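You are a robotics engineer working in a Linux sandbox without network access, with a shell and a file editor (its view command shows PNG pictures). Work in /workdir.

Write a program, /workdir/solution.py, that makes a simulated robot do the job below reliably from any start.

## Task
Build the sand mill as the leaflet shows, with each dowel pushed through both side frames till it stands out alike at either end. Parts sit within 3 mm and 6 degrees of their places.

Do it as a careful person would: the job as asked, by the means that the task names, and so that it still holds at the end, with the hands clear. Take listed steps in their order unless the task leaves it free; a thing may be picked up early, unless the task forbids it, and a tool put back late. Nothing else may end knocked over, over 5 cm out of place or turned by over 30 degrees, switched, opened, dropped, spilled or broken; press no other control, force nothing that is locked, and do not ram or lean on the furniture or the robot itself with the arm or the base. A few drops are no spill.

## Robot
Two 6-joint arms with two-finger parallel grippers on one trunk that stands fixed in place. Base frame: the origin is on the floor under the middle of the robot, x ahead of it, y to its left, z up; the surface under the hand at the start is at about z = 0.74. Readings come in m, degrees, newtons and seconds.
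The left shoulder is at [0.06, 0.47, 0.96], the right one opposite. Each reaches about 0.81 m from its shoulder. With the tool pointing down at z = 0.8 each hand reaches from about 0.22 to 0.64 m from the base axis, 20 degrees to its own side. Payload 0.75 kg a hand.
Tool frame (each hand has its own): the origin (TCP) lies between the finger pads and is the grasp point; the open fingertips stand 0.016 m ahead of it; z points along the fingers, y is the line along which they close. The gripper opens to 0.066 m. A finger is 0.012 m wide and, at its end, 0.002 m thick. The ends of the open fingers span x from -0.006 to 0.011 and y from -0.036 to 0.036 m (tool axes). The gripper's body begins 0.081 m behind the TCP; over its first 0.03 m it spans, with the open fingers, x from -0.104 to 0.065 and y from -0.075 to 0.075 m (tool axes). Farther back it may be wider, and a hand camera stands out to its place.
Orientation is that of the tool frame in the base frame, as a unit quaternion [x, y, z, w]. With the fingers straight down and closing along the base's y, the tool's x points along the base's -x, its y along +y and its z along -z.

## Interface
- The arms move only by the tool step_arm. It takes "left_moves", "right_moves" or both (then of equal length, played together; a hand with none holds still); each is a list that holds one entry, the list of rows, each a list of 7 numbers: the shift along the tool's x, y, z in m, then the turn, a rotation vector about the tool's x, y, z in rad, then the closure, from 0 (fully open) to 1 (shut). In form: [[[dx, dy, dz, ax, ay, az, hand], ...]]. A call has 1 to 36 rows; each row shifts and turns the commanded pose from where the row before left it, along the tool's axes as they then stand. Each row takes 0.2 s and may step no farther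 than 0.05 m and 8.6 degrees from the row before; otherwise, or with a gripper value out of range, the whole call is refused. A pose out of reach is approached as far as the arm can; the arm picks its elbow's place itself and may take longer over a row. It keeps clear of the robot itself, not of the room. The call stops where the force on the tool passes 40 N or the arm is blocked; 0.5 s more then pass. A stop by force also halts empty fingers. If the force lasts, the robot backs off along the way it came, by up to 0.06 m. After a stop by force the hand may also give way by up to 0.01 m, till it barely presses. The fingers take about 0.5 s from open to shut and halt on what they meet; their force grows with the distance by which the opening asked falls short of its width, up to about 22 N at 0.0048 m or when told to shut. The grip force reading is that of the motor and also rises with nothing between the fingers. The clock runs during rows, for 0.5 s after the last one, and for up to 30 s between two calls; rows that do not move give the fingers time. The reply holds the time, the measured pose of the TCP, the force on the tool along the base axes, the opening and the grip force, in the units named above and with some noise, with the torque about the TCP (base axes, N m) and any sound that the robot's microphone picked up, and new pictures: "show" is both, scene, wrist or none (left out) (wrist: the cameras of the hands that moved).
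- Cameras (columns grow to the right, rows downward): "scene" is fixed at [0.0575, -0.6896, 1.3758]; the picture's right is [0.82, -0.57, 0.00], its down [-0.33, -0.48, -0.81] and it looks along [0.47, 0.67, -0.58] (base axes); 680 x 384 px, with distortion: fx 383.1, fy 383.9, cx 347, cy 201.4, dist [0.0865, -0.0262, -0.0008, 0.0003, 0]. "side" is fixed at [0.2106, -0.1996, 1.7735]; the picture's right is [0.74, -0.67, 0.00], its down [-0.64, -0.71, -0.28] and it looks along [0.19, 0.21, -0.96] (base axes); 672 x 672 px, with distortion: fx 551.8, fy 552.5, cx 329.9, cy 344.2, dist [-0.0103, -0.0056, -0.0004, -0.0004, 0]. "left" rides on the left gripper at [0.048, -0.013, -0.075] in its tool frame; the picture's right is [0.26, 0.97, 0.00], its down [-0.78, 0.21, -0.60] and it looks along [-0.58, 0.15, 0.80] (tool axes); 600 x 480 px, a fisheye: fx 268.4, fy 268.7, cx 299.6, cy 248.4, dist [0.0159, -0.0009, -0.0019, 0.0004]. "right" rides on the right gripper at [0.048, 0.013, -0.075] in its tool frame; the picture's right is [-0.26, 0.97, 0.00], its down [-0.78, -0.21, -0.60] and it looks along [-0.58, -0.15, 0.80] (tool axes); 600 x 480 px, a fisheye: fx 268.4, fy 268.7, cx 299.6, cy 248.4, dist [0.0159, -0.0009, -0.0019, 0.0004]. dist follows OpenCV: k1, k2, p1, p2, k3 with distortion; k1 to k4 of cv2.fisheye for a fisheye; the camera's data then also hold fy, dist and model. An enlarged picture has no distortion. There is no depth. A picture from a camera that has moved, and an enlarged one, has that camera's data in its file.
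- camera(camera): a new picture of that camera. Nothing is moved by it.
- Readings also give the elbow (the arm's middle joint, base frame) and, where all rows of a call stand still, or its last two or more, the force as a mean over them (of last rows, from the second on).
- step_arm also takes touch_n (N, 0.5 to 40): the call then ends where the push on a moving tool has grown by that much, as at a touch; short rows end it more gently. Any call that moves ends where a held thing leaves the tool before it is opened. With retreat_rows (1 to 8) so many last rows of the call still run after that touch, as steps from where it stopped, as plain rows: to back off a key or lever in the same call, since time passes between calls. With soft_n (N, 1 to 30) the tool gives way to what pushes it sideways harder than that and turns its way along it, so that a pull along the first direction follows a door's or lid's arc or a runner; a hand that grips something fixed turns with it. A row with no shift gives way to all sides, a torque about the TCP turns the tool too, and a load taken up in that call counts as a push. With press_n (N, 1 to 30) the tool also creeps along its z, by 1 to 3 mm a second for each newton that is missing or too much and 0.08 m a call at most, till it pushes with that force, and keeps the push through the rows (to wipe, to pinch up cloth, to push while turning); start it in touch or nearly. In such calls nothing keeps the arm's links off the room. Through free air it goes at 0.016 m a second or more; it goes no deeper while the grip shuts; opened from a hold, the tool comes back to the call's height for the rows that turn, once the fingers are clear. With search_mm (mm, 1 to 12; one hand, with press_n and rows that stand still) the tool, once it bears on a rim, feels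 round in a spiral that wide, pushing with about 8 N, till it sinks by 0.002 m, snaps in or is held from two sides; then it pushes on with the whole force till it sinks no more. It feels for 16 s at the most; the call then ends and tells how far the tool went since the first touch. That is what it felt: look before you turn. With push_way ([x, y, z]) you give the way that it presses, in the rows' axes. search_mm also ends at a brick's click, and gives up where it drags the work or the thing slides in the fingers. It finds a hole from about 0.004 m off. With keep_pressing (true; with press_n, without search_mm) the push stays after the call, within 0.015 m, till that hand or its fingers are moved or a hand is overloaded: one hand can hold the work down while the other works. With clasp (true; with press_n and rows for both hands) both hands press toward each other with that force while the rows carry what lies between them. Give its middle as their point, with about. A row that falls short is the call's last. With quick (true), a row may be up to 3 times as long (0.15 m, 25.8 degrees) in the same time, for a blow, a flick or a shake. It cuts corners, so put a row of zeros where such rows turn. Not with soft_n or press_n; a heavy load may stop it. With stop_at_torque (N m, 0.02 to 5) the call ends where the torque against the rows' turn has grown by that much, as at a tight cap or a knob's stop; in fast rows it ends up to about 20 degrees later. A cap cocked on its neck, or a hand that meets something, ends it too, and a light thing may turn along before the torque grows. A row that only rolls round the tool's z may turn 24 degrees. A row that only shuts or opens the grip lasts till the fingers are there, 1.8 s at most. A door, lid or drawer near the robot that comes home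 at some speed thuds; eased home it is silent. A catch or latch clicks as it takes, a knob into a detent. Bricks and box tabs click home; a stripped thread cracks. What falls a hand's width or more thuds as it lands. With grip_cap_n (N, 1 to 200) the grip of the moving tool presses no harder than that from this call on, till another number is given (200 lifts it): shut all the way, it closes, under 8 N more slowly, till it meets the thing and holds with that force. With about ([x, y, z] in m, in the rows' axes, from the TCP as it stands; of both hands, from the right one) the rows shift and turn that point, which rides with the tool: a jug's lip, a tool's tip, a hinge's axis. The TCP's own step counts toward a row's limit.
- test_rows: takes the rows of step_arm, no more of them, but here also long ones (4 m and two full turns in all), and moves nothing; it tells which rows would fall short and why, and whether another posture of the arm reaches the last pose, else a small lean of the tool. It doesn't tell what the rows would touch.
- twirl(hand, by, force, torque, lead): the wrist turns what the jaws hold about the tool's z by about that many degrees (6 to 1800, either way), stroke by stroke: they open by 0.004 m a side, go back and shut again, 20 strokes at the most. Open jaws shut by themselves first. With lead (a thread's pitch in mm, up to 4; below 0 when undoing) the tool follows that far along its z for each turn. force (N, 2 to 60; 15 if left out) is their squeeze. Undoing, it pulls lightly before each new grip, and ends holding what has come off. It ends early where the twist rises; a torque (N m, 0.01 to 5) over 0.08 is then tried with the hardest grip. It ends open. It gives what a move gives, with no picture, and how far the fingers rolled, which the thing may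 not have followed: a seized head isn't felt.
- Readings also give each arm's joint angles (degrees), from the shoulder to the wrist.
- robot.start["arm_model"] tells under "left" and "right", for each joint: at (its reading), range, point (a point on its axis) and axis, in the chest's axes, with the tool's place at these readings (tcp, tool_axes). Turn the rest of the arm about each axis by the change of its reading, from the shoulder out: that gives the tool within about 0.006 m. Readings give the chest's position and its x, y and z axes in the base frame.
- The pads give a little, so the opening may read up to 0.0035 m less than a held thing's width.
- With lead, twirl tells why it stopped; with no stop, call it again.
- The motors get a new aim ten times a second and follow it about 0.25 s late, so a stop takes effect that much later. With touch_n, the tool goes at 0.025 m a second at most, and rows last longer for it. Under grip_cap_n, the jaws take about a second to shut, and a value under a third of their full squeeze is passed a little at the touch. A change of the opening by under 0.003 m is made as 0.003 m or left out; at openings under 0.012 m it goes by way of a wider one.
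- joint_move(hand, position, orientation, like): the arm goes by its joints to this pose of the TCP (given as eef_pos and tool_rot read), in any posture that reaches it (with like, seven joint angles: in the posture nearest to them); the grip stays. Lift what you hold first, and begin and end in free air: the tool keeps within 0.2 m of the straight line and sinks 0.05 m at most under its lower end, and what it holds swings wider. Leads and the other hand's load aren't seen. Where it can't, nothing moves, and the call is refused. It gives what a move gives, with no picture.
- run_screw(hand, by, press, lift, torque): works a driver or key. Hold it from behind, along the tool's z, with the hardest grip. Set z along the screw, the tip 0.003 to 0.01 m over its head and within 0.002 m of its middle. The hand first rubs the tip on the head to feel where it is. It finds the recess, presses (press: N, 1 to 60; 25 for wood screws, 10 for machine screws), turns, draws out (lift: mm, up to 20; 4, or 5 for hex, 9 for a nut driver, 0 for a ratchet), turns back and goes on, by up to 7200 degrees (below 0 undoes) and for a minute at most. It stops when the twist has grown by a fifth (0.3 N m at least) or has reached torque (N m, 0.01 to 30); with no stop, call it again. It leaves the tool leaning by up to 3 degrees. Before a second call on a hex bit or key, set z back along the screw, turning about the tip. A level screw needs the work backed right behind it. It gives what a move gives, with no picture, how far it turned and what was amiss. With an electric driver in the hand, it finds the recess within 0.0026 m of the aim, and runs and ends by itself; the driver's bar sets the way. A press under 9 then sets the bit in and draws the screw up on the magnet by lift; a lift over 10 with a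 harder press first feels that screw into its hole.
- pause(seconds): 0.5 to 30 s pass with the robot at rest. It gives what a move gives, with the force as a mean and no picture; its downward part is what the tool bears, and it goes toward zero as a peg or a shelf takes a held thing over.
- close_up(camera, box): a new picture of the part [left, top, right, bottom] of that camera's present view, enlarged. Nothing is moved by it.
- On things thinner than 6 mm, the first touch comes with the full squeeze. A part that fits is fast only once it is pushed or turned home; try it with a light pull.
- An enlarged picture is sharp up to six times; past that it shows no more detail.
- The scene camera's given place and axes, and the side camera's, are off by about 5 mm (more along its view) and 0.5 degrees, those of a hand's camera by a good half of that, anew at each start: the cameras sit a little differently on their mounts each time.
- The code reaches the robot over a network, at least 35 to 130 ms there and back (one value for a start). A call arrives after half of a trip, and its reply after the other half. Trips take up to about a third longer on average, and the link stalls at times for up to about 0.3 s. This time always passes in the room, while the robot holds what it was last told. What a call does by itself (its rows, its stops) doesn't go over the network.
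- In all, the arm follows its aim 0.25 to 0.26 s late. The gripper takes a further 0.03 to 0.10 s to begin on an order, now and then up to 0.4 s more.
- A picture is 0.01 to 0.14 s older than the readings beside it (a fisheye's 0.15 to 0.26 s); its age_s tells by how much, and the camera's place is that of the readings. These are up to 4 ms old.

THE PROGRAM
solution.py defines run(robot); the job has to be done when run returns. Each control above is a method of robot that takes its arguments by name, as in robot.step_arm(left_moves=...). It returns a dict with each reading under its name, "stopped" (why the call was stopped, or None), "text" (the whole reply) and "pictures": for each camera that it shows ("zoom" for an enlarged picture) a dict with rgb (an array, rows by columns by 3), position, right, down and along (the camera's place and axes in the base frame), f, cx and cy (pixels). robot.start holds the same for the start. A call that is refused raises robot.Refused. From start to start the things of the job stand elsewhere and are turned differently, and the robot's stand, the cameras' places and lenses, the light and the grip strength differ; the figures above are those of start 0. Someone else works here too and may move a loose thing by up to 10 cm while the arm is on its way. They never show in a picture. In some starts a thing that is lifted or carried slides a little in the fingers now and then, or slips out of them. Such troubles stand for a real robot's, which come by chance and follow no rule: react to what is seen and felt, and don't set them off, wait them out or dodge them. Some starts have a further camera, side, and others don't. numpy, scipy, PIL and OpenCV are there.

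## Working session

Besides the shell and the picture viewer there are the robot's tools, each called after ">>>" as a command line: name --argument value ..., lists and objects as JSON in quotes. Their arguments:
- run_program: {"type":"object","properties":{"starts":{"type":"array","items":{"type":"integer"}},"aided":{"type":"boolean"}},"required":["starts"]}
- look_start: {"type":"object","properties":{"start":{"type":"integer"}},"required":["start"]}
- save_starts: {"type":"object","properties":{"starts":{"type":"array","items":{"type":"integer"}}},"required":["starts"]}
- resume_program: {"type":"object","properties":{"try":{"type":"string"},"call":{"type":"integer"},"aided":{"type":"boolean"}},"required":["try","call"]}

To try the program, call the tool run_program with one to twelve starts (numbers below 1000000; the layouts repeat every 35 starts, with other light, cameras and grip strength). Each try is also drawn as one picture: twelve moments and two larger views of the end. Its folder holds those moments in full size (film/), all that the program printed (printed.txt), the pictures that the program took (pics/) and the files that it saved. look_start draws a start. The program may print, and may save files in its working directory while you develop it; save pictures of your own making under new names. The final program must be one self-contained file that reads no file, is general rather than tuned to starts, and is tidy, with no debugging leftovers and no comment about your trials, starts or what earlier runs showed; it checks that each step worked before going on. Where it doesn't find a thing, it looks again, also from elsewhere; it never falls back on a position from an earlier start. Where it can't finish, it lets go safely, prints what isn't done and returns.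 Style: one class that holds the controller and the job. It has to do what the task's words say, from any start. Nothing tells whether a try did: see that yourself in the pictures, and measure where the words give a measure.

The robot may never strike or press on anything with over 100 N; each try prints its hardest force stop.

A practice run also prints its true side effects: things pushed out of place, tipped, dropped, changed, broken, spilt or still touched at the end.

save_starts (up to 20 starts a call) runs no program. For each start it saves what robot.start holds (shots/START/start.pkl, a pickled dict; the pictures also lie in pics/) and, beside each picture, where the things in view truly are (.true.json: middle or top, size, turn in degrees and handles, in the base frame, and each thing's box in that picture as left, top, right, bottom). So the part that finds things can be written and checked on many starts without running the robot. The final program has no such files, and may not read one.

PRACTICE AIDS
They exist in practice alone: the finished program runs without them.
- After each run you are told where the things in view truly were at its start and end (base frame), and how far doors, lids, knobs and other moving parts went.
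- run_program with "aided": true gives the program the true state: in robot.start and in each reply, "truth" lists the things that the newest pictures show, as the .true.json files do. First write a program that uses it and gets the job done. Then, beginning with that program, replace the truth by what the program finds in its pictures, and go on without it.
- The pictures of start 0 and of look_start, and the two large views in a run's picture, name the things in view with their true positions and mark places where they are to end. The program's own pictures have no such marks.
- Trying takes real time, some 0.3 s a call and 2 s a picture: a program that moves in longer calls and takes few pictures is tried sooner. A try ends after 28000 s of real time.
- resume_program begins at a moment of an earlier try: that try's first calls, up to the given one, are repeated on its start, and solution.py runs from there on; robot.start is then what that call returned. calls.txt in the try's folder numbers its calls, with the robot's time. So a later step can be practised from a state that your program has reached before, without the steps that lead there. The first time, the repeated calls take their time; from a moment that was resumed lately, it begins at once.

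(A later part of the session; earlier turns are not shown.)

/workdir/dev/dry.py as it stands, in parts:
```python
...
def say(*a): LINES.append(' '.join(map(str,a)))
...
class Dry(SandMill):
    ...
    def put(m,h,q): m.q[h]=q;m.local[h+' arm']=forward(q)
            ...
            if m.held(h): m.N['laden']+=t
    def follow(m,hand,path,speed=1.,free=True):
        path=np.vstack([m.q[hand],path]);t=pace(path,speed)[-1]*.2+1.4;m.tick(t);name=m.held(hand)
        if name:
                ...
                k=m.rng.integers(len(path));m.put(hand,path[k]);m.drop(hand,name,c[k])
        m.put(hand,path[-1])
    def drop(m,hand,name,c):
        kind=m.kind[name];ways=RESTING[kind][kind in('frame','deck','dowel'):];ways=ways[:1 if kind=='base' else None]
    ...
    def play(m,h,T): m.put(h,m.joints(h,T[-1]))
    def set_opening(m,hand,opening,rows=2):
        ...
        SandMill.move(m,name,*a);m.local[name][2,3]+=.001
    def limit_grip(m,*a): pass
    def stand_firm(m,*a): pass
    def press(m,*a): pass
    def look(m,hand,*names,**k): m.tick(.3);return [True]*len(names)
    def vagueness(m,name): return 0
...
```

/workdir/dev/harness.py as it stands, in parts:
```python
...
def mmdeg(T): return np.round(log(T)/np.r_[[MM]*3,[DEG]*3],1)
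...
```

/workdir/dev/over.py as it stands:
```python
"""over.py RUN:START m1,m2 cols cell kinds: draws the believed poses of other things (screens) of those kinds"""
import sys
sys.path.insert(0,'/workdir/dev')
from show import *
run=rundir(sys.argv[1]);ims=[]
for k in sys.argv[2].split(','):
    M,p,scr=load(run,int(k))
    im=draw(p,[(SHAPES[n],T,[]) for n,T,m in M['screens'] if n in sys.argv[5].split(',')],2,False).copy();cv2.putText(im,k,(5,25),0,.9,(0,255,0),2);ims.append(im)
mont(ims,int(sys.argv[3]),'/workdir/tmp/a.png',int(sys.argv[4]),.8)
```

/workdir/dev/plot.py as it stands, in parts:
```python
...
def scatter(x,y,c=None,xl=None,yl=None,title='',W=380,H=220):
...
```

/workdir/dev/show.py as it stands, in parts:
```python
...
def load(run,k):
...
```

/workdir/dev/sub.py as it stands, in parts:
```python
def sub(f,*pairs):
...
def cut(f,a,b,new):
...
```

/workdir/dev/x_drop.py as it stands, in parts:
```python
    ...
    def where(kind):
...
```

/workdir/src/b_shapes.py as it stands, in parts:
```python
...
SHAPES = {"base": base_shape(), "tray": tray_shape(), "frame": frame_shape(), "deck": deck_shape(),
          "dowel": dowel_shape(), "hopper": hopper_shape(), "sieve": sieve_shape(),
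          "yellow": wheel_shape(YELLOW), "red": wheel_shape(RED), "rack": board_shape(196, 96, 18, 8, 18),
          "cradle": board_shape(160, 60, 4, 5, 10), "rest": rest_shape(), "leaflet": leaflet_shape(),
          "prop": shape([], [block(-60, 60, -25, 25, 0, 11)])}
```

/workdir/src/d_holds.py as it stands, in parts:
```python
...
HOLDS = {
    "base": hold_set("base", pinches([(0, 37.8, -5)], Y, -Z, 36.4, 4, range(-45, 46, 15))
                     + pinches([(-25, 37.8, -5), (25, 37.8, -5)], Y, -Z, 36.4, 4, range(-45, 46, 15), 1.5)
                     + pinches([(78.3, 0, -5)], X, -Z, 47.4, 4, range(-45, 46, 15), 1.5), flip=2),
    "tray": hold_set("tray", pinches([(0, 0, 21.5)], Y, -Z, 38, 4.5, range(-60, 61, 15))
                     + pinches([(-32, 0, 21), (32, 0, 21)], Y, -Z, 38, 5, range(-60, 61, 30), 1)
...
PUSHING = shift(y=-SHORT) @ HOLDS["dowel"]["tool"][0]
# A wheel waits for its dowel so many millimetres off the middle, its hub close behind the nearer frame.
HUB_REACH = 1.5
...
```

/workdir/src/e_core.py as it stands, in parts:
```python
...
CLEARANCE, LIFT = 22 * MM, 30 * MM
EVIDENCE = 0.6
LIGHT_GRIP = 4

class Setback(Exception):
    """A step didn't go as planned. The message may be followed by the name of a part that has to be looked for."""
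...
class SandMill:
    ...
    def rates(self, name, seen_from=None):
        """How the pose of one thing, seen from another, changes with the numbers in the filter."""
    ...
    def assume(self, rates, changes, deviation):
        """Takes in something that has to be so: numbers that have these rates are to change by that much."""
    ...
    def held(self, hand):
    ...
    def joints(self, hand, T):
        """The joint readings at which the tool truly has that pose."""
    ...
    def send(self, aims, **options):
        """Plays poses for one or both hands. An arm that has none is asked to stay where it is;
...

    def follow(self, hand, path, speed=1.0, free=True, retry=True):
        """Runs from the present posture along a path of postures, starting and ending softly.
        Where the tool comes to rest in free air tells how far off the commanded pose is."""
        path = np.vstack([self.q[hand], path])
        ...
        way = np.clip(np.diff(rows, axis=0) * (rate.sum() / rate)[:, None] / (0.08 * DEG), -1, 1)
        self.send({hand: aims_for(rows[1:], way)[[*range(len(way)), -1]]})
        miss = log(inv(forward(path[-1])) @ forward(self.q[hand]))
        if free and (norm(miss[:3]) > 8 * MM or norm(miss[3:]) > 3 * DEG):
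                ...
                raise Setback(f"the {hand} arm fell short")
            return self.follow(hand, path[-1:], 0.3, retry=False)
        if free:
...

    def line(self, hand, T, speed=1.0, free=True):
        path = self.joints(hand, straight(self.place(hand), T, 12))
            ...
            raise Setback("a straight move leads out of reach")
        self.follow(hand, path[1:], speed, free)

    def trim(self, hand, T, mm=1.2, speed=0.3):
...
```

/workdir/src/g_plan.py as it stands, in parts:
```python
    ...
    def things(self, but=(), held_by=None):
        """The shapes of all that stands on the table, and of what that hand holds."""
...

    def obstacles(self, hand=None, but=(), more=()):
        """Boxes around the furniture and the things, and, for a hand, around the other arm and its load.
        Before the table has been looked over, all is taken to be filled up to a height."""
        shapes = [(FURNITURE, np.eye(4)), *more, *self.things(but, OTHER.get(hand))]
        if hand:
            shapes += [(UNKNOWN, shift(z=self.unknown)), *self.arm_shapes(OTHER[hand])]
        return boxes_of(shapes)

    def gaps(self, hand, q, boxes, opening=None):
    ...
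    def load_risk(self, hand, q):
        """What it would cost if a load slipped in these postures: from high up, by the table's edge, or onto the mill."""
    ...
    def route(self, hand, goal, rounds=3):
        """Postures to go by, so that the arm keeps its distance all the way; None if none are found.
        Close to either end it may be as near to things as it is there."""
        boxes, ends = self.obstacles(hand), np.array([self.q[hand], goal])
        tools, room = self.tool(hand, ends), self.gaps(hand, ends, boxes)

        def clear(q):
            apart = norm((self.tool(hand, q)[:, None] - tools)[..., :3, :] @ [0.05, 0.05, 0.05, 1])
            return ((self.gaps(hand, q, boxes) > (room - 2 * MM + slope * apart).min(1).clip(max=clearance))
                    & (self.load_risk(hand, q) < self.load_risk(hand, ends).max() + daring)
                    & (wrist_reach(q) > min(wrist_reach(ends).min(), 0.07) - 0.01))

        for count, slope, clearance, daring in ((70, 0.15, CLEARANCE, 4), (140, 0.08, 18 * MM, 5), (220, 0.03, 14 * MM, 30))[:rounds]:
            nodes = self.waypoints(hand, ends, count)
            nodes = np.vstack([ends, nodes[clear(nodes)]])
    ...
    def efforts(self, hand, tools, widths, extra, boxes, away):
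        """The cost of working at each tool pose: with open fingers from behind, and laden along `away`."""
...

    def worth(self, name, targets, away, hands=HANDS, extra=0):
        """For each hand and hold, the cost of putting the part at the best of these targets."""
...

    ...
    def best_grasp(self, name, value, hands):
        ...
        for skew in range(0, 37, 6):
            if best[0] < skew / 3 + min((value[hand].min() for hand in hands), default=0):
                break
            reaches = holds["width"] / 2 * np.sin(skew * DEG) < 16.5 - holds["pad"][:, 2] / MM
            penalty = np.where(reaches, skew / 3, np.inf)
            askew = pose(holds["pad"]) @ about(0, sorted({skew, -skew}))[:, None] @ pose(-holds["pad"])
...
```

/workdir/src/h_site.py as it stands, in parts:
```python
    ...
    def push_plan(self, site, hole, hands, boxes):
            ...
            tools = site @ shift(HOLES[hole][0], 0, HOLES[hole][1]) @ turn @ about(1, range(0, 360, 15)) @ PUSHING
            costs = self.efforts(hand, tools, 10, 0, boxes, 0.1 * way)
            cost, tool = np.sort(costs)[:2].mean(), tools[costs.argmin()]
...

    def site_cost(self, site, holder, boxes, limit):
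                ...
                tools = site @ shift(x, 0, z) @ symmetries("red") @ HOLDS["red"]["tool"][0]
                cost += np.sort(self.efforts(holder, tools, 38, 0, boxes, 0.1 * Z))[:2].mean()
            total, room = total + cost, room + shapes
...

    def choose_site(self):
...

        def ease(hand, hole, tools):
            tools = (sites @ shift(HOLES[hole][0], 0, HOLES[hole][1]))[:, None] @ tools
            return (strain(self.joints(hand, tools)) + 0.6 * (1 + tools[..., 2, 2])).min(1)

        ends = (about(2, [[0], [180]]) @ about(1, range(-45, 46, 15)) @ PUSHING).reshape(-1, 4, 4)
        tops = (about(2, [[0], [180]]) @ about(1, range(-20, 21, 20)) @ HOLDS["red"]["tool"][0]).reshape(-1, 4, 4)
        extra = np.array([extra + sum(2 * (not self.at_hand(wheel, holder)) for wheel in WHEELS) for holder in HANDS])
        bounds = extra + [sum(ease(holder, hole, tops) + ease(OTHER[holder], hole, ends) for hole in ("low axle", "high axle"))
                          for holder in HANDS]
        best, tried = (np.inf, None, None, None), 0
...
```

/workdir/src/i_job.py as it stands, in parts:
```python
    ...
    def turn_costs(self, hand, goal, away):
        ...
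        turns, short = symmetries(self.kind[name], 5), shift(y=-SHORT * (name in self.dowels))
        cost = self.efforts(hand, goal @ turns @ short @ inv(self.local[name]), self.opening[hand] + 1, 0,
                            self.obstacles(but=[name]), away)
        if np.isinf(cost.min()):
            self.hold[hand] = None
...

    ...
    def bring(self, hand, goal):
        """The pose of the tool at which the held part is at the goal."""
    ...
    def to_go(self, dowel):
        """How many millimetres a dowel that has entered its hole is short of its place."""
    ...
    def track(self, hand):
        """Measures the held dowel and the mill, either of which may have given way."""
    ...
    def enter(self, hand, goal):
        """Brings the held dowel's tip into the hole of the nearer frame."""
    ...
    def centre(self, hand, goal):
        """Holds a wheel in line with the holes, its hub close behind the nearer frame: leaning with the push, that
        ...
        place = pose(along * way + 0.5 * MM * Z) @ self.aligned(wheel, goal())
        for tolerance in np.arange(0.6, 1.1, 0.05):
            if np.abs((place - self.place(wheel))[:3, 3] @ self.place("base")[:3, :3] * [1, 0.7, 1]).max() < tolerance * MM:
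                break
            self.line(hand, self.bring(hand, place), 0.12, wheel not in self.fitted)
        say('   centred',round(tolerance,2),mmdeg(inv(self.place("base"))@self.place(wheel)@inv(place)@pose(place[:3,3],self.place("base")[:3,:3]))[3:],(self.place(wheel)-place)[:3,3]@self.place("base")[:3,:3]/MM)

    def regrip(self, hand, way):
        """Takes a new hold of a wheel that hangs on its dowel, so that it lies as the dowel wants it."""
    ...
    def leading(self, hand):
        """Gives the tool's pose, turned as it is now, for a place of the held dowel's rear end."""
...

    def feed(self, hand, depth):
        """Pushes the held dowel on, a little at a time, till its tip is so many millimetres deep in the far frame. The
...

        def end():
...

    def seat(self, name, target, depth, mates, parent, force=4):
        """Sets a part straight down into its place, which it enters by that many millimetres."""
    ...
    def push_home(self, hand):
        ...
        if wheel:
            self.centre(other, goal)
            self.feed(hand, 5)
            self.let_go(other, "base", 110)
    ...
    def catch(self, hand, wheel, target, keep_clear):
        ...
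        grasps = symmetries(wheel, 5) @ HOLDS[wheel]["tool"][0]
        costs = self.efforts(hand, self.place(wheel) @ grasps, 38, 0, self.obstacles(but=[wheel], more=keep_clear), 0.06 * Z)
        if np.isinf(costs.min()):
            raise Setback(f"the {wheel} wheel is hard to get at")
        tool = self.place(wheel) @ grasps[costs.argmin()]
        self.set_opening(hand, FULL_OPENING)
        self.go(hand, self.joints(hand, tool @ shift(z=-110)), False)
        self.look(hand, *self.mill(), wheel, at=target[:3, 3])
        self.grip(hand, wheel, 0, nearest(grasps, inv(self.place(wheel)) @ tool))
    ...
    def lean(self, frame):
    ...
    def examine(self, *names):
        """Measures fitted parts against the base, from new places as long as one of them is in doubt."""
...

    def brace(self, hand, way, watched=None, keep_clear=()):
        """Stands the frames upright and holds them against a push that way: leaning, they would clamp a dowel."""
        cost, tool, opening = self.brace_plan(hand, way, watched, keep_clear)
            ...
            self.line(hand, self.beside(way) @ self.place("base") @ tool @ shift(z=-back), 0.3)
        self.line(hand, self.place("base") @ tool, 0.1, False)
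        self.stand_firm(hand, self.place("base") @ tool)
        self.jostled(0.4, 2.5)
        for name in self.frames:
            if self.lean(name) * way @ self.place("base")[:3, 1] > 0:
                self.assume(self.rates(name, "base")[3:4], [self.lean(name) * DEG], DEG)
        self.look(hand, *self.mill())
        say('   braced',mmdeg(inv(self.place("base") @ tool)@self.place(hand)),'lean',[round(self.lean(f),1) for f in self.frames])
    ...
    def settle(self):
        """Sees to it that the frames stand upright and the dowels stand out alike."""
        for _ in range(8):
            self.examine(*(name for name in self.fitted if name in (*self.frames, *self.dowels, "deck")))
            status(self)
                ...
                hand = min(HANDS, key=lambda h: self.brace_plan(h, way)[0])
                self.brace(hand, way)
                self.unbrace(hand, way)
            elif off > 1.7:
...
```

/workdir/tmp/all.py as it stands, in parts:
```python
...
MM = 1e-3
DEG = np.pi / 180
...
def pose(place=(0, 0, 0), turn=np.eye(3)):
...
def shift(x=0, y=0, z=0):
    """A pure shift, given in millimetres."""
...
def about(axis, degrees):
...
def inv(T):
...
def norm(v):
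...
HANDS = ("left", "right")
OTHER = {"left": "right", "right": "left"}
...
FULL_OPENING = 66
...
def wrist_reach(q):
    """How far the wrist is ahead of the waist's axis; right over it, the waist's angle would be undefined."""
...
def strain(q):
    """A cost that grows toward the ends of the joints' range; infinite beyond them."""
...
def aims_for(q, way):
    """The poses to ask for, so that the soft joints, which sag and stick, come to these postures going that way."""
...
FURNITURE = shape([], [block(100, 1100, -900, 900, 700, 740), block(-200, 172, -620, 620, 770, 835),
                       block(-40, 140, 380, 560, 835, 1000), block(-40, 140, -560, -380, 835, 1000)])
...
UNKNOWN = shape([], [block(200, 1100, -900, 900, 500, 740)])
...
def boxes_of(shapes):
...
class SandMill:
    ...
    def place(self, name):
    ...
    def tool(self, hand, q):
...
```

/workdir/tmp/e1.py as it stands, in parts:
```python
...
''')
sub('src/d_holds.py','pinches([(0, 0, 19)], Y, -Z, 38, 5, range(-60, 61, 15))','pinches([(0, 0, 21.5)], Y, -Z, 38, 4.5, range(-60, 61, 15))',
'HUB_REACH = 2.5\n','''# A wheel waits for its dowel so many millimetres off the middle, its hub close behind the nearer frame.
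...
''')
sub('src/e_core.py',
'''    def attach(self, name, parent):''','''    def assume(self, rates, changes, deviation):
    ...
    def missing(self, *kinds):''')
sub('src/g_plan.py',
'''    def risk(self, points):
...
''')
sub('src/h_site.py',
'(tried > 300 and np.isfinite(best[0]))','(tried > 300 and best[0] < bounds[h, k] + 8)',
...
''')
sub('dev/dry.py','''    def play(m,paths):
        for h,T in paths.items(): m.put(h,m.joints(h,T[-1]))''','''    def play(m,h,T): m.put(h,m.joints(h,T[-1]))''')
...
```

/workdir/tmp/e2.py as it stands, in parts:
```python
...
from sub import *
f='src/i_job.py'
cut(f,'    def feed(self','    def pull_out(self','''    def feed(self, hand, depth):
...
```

```bash
cd /workdir && export OMP_NUM_THREADS=1 OPENBLAS_NUM_THREADS=1; cat > tmp/v3.py <<'E'
import sys,os
exec(open('/workdir/dev/lib.py').read())
np.set_printoptions(precision=1,suppress=True,linewidth=200)
run='/workdir/runs/040_start52';d,n,tag=pickle.load(open(run+'/state_278_seat.pkl','rb'))
m=SandMill.__new__(SandMill);m.__dict__.update(d)
boxes=boxes_of([(SHAPES[m.kind[k]],m.place(k)) for k in('rest','dowel 1','dowel 2','dowel 3')])
for s in pickle.load(open(run+'/servo.pkl','rb')):
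    if 338<=s['n']<=375 and s['hand']=='right':
        print(s['n'],s['by'],len(s['aims']),s['q1']/DEG,m.tool('right',s['q1'])[:3,3]/MM,'gap %.0f'%(m.gaps('right',s['q1'][None],boxes,10)[0]/MM),m.gaps('right',s['aims'],boxes,10)[::2]/MM)
print(m.place('rest')[:3,3]/MM)
E
python3 tmp/v3.py; sed -n 215,222p src/b_shapes.py; grep -n "def rest_shape" -A8 src/b_shapes.py
```

```text
339 go 23 [40.  41.2 97.9 90.1 42.7 54.8] [391.5 -20.5 815.1] gap 22 [40.  40.  40.  40.  40.  40.  40.  39.4 37.  38.  37.6 37.5]
341 go 21 [ 3.8 45.1 86.7 63.9 71.  49.8] [ 527.4 -267.7  831.8] gap 40 [27.8 26.1 29.4 40.  40.  40.  40.  40.  40.  40.  40. ]
342 go 21 [-28.9  48.1  77.6  40.5  95.6  45.2] [ 482.9 -549.6  835.6] gap 40 [40. 40. 40. 40. 40. 40. 40. 40. 40. 40. 40.]
358 go 20 [ 3.4 45.2 89.2 61.3 67.5 46.5] [ 520.1 -279.   809.4] gap 40 [40. 40. 40. 40. 40. 40. 40. 40. 40. 40.]
359 go 20 [ 40.4  41.8 102.6  85.3  34.7  48. ] [380.6 -52.9 766.3] gap -4 [40.  40.  40.  40.  40.  40.  26.6 15.6 10.4  7.9]
360 go 7 [40.1 41.5 98.3 89.8 42.8 54.7] [387.9 -22.2 809.7] gap 18 [12.8 25.4 37.8 40. ]
[ 368.1 -203.3  740.2]

WHEELS = ("yellow", "red")
HOLES = {"low axle": (24, 54), "high axle": (-26, 94), "low pin": (74, 151.8), "high pin": (-74, 151.8)}
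SHAPES = {"base": base_shape(), "tray": tray_shape(), "frame": frame_shape(), "deck": deck_shape(),
          "dowel": dowel_shape(), "hopper": hopper_shape(), "sieve": sieve_shape(),
          "yellow": wheel_shape(YELLOW), "red": wheel_shape(RED), "rack": board_shape(196, 96, 18, 8, 18),
          "cradle": board_shape(160, 60, 4, 5, 10), "rest": rest_shape(), "leaflet": leaflet_shape(),
          "prop": shape([], [block(-60, 60, -25, 25, 0, 11)])}
204:def rest_shape():
205-    """The dowels' rest: a board between two notched rails."""
206-    rails = [(-90, 90, 25, 31), (-90, 90, -31, -25)]
207-    return shape([], [block(-88, 88, -25, 25, 0, 4)] + [block(*rail, 0, 9) for rail in rails],
208-                 bulk=[block(-88, 88, -25, 25, 0, 4)] + [block(*rail, 0, 16) for rail in rails])
209-
210-
211-def leaflet_shape():
212-    rows = cut_edges(outline(0, 350, -206.5, 206.5), [(0, 1)], 1, WHITE, WHITE, width=20, gap=12)
```

```bash
cd /workdir && export OMP_NUM_THREADS=1 OPENBLAS_NUM_THREADS=1; cp -r src src_bak_1230
cat > tmp/e3.py <<'E'
import sys;sys.path.insert(0,'dev')
from sub import *
# route: allowance only for the things that are near at an end
sub('src/g_plan.py','''    def obstacles(self, hand=None, but=(), more=()):
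        """Boxes around the furniture and the things, and, for a hand, around the other arm and its load.
        Before the table has been looked over, all is taken to be filled up to a height."""
        shapes = [(FURNITURE, np.eye(4)), *more, *self.things(but, OTHER.get(hand))]
        if hand:
            shapes += [(UNKNOWN, shift(z=self.unknown)), *self.arm_shapes(OTHER[hand])]
        return boxes_of(shapes)
''','''    def surroundings(self, hand=None, but=()):
        """The shapes of the furniture and the things, and, for a hand, of the other arm and its load.
        Before the table has been looked over, all is taken to be filled up to a height."""
        shapes = [(FURNITURE, np.eye(4)), *self.things(but, OTHER.get(hand))]
        return shapes + ([(UNKNOWN, shift(z=self.unknown)), *self.arm_shapes(OTHER[hand])] if hand else [])

    def obstacles(self, hand=None, but=(), more=()):
        return boxes_of([*self.surroundings(hand, but), *more])
''','''        Close to either end it may be as near to things as it is there."""
        boxes, ends = self.obstacles(hand), np.array([self.q[hand], goal])
        tools, room = self.tool(hand, ends), self.gaps(hand, ends, boxes)

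        def clear(q):
            apart = norm((self.tool(hand, q)[:, None] - tools)[..., :3, :] @ [0.05, 0.05, 0.05, 1])
            return ((self.gaps(hand, q, boxes) > (room - 2 * MM + slope * apart).min(1).clip(max=clearance))
                    & (self.load_risk(hand, q) < self.load_risk(hand, ends).max() + daring)
                    & (wrist_reach(q) > min(wrist_reach(ends).min(), 0.07) - 0.01))
''','''        Close to either end it may be about as near to a thing as it is there."""
        ends, groups = np.array([self.q[hand], goal]), {}
        for shape in self.surroundings(hand):
            room = self.gaps(hand, ends, boxes_of([shape])).clip(max=CLEARANCE + 2 * MM)
            groups.setdefault(tuple(room // (4 * MM)), []).append(shape)
        tools, groups = self.tool(hand, ends), [(boxes, self.gaps(hand, ends, boxes)) for boxes in map(boxes_of, groups.values())]

        def clear(q):
            apart = norm((self.tool(hand, q)[:, None] - tools)[..., :3, :] @ [0.05, 0.05, 0.05, 1])
            return np.all([*(self.gaps(hand, q, boxes) > (room - give + slope * apart).min(1).clip(max=clearance)
                             for boxes, room in groups),
                           self.load_risk(hand, q) < self.load_risk(hand, ends).max() + daring,
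                           wrist_reach(q) > min(wrist_reach(ends).min(), 0.07) - 0.01], 0)
''','''        for count, slope, clearance, daring in ((70, 0.15, CLEARANCE, 4), (140, 0.08, 18 * MM, 5), (220, 0.03, 14 * MM, 30))[:rounds]:
''','''        for count, give, slope, clearance, daring in ROUTE_ROUNDS[:rounds]:
''','penalty = np.where(reaches, skew / 3, np.inf)','penalty = np.where(reaches, skew ** 2 / 12, np.inf)',
'if best[0] < skew / 3 + min','if best[0] < skew ** 2 / 12 + min',
'''    def worth(self, name''','''    def scatter(self, hand, tools):
        """A cost for the finest work: the straighter the elbow, the less exactly the arm comes to rest."""
        return 6 * np.nan_to_num(np.maximum(75 * DEG - self.joints(hand, tools)[..., 2], 0) / (30 * DEG)) ** 2

    def worth(self, name''')
sub('src/e_core.py','EVIDENCE = 0.6\n','''# Ever bolder searches for a route: waypoints, loss of room at an end, its gain with distance, clearance, risk to a load.
ROUTE_ROUNDS = ((70, 2 * MM, 0.15, CLEARANCE, 4), (140, 2 * MM, 0.08, 18 * MM, 5), (220, 3 * MM, 0.03, 14 * MM, 30))
EVIDENCE = 0.6
''','''    def follow(self, hand, path, speed=1.0, free=True, retry=True):
        """Runs from the present posture along a path of postures, starting and ending softly.
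''','''    def follow(self, hand, path, speed=1.0, free=True, stay=False, retry=True):
        """Runs from the present posture along a path of postures, starting and ending softly, if need be ready to stay there.
''','''        self.send({hand: aims_for(rows[1:], way)[[*range(len(way)), -1]]})
        miss''','''        aims = aims_for(rows[1:], way)[[*range(len(way)), *[-1] * (3 if stay else 1)]]
        self.send({hand: np.concatenate([aims, aims_for(rows[-1:], 0)]) if stay else aims})
        self.resting[hand] = self.q[hand] if stay else None
        miss''','return self.follow(hand, path[-1:], 0.3, retry=False)','return self.follow(hand, path[-1:], 0.3, free, stay, False)',
'''    def line(self, hand, T, speed=1.0, free=True):''','''    def line(self, hand, T, speed=1.0, free=True, stay=False):''',
'self.follow(hand, path[1:], speed, free)\n','self.follow(hand, path[1:], speed, free, stay)\n')
sub('dev/dry.py','def follow(m,hand,path,speed=1.,free=True):','def follow(m,hand,path,speed=1.,free=True,stay=False):','        m.put(hand,path[-1])\n','        m.put(hand,path[-1]);m.resting[hand]=path[-1]\n',
"    def limit_grip(m,*a): pass\n","    def limit_grip(m,*a): pass\n    def enter(m,h,g):\n        SandMill.enter(m,h,g);m.notes.append(f'e{m.q[OTHER[h]][2]/DEG:.0f}/{m.q[h][2]/DEG:.0f}')\n")
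sub('src/h_site.py','costs = self.efforts(hand, tools, 10, 0, boxes, 0.1 * way)','costs = self.efforts(hand, tools, 10, self.scatter(hand, tools) / 2, boxes, 0.1 * way)',
'self.efforts(holder, tools, 38, 0, boxes, 0.1 * Z)','self.efforts(holder, tools, 38, self.scatter(holder, tools), boxes, 0.1 * Z)',
'''        def ease(hand, hole, tools):''','''        def ease(hand, hole, tools, care):''',
'0.6 * (1 + tools[..., 2, 2])).min(1)','0.6 * (1 + tools[..., 2, 2]) + care * self.scatter(hand, tools)).min(1)',
'about(1, range(-20, 21, 20)) @ HOLDS["red"]','about(1, range(-30, 31, 15)) @ HOLDS["red"]',
'''        bounds = extra + [sum(ease(holder, hole, tops) + ease(OTHER[holder], hole, ends) for hole in ("low axle", "high axle"))
                          for holder in HANDS]''','''        bounds = extra + [sum(ease(holder, hole, tops, 1) + ease(OTHER[holder], hole, ends, 0.5)
                              for hole in ("low axle", "high axle")) for holder in HANDS]''')
sub('src/i_job.py','''        cost = self.efforts(hand, goal @ turns @ short @ inv(self.local[name]), self.opening[hand] + 1, 0,
                            self.obstacles(but=[name]), away)
''','''        tools = self.bring(hand, goal @ turns @ short)
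        cost = self.efforts(hand, tools, self.opening[hand] + 1, self.scatter(hand, tools), self.obstacles(but=[name]), away)
''','''            if np.abs((place - self.place(wheel))[:3, 3] @ self.place("base")[:3, :3] * [1, 0.7, 1]).max() < tolerance * MM:
                break
            self.line(hand, self.bring(hand, place), 0.12, wheel not in self.fitted)
''','''            off = np.abs((place - self.place(wheel))[:3, 3] @ self.place("base")[:3, :3] * [1, 0.7, 1]).max()
            if off < tolerance * MM and self.resting[hand] is not None:
                break
            self.line(hand, self.bring(hand, place), 0.12, wheel not in self.fitted, True)
''','np.arange(0.6, 1.1, 0.05)','np.arange(0.6, 1.2, 0.05)')
cut('src/i_job.py','    def feed(self','    def seat(self','''    def depth(self, dowel, frame):
        """How many millimetres a dowel's tip has come into the nearer (0) or the farther (1) frame."""
        goal = self.fitted[dowel]()
        middles = sorted((inv(goal) @ self.place(name) @ shift(z=(inv(self.place(name)) @ goal)[2, 3] / MM))[1, 3] for name in self.frames)
        return 51 - self.to_go(dowel) - middles[frame] / MM

    def circle(self, hand, lead, start, end, radius):
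        """Leads the held dowel's rear end once round its axis, going from one depth to another."""
        share = np.linspace(0, 1, 9)[1:]
        self.play(hand, lead(start + (end - start) * share, radius * np.sin(7 * share), radius * np.cos(7 * share)))

    def feed(self, hand, depth):
        """Pushes the held dowel on, a little at a time, till its tip is so many millimetres deep in the far frame. The
        hand only leads its rear end. Where it gets no farther, it backs off and aims anew, and then circles as it goes."""
        name, other, lead = self.held(hand), OTHER[hand], self.leading(hand)
        goal, wheel = self.fitted[name], self.held(other)

        def left():
            return depth - self.depth(name, 1)

        def progress():
            return (self.place(name) - self.place("base"))[:3, 3] @ goal()[:3, 1] / MM

        stalls, start = 0, progress()
        farthest = start
        while left() > (2.5 if stalls else 1):
            if stalls >= len(CIRCLES):
                raise Setback(f"the {name} doesn't go through")
            if stalls in (3, 6):
                self.circle(hand, lead, self.to_go(name), self.to_go(name) + 2.5, 4)
            if stalls:
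                self.line(hand, lead(self.to_go(name) + 2.5 * (stalls not in (3, 6))), 0.12, False)
                self.track(hand)
            waiting = self.to_go(name)
            for _ in range(6 if stalls or farthest == start else 0):
                if norm((lead(self.to_go(name)) - self.place(hand))[:3, 3]) > 0.7 * MM:
                    self.line(hand, lead(waiting), 0.12, False)
            if wheel and stalls % 2 and waiting < 58:
                self.regrip(other, goal()[:3, 1])
            elif wheel and (stalls or waiting > 66):
                self.centre(other, lambda: goal() @ about(1, 60 * stalls) @ shift(0.7 * (stalls > 2)))
            for _ in range(3):
                before = self.to_go(name)
                if CIRCLES[stalls]:
                    self.circle(hand, lead, before, before - 4, CIRCLES[stalls])
                else:
                    self.line(hand, lead(before - min(3.5, left() + 1.5)), 0.12, False)
                say('   feed r%.1f'%CIRCLES[stalls],mmdeg(inv(goal())@self.place(name)@shift(y=-40))+[0,40,0,0,0,0],self.reply[hand+'_ft_force'],self.reply[OTHER[hand]+'_ft_force'])
                if left() < 0 or self.to_go(name) > before - 1.8:
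                    break
            self.track(hand)
            say('   FED',stalls,'left %.1f'%left(),mmdeg(inv(goal())@self.place(name))[[0,1,2,3,5]],wheel and np.round((self.place(wheel)-goal())[:3,3]@self.place("base")[:3,:3]/MM,1),np.round([self.lean(f) for f in self.frames],1),mmdeg(self.place('base'))[[0,1,5]])
            stalls, farthest = 0 if progress() > farthest + 1.5 else stalls + 1, max(farthest, progress())
            if wheel and self.to_go(name) < 64:
                self.fitted[wheel] = goal

    def pull_out(self, hand):
        """Draws the held dowel back out of the nearer frame, and works it loose where it sticks. Its rear end is held
        low, since the frame leans after it."""
        name, lead, stalls = self.held(hand), self.leading(hand), 0
        self.limit_grip(hand, LIGHT_GRIP)

        def low(to_go, x=0, z=0):
            return shift(z=-3) @ lead(to_go, x, z)

        while self.depth(name, 0) > -3 and stalls < 7:
            before, start = self.depth(name, 0), self.to_go(name)
            if stalls % 2:
                self.circle(hand, low, start, start + 4, 2 + stalls / 2)
            self.line(hand, low(start + 5), 0.12, False)
            self.track(hand)
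            stalls += self.depth(name, 0) > before - 2
            say('   pulled',stalls,self.to_go(name),self.depth(name,0),mmdeg(self.place('base'))[[0,1,5]])
        self.limit_grip(hand, 200)
        if self.depth(name, 0) < 0:
            del self.fitted[name]
            self.fitted.pop(self.held(OTHER[hand]), None)

''')
sub('src/d_holds.py','# A wheel waits for its dowel','''# At each new try after a stall, a dowel's rear end circles by so many millimetres.
CIRCLES = (0, 0, 1.2, 0, 1.8, 2.4, 0, 1.2, 1.8)
# A wheel waits for its dowel''')
sub('src/i_job.py','''            self.centre(other, goal)
            self.feed(hand, 5)''','''            self.feed(hand, 5)''',
'''        costs = self.efforts(hand, self.place(wheel) @ grasps, 38, 0, self.obstacles(but=[wheel], more=keep_clear), 0.06 * Z)
''','''        tools, boxes = self.place(wheel) @ grasps, self.obstacles(but=[wheel], more=keep_clear)
        costs = self.efforts(hand, tools, 38, self.scatter(hand, tools), boxes, 0.06 * Z)
''','''        tool = self.place(wheel) @ grasps[costs.argmin()]
        self.set_opening(hand, FULL_OPENING)
        self.go(hand, self.joints(hand, tool @ shift(z=-110)), False)
''','''        tool = tools[costs.argmin()]
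        above = self.joints(hand, tool @ shift(z=-np.arange(110, 59, -10)))
        self.set_opening(hand, FULL_OPENING)
        self.go(hand, above[np.isfinite(strain(above)).argmax()], False)
''','''    def brace(self, hand, way, watched=None, keep_clear=()):
        """Stands the frames upright and holds them against a push that way: leaning, they would clamp a dowel."""''',
'''    def brace(self, hand, way, watched=None, keep_clear=(), beyond=0):
        """Stands the frames upright and holds them against a push that way: leaning, they would clamp a dowel.
        Frames that a dowel keeps splayed come parallel if they are pushed some millimetres beyond, to their stops."""''',
'''        self.line(hand, self.place("base") @ tool, 0.1, False)
        self.stand_firm''','''        if beyond:
            self.line(hand, pose(-beyond * MM * way) @ self.place("base") @ tool, 0.1, False)
        self.line(hand, self.place("base") @ tool, 0.1, False)
        self.stand_firm''',
'''            if self.lean(name) * way @ self.place("base")[:3, 1] > 0:
                self.assume(self.rates(name, "base")[3:4], [self.lean(name) * DEG], DEG)
''','''            change = self.lean(name) + beyond / 2.6 * np.sign(way @ self.place("base")[:3, 1])
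            if change * way @ self.place("base")[:3, 1] > 0:
                self.assume(self.rates(name, "base")[3:4], [change * DEG], DEG)
''','''                self.brace(hand, way)
                self.unbrace''','''                splayed = dowel and np.ptp([self.lean(name) for name in self.frames]) > 1.5 and attempt % 3 == 1
                self.brace(hand, way, beyond=8 if splayed and "deck" not in self.fitted else 0)
                self.unbrace''','''        for _ in range(8):
            self.examine(*(name''','''        for attempt in range(10):
            self.examine(*(name''')
E
python3 tmp/e3.py && python3 dev/build.py dev/x_all.py && timeout 560 python3 dev/dry.py 18 23 20 21 12 13
```

```text
2818 lines
18 ok l [370  90   0] t1125 laden875 risk1233 cpu54 BASE aside:yellow >do107 e74/100 aside:red >do105 e82/110 >de92 >do89 >do148 e95/88 >do121 >do194 e66/114
23 ok l [355  45   0] t1267 laden1043 risk1400 cpu56 BASE tray#38 aside:yellow >ye119 >do65 >do191 e70/112 aside:red >re121 >do111 >do156 e74/120 >do138 >do196 e70/99 >do110 >do158 e55/125
20 ok r [400 -75 -15] t1122 laden865 risk1319 cpu50 aside:sieve aside:red BASE tray#44 frame 1#8 >do140 e68/83 >do117 e71/90 >do96 >do131 e53/119 >do127 e54/102
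21 ok l [355 105 180] t1135 laden934 risk1325 cpu52 BASE aside:yellow >do94 >do154 e92/110 >do105 >do133 e80/101 >do99 >do140 e74/114 >do80 >do114 e87/89
12 ok l [400 105  15] t1206 laden942 risk1274 cpu49 aside:yellow BASE >do156 e73/83 aside:red >re90 >do81 e78/85 >de92 >do118 >do162 e89/82 >do91 >do170 e65/97
13 ok l [370  90   0] t1108 laden864 risk1318 cpu63 BASE aside:yellow >ye91 >do95 e75/100 aside:red >do124 e84/110 >de94 >do153 e95/88 >do82 e66/114
```

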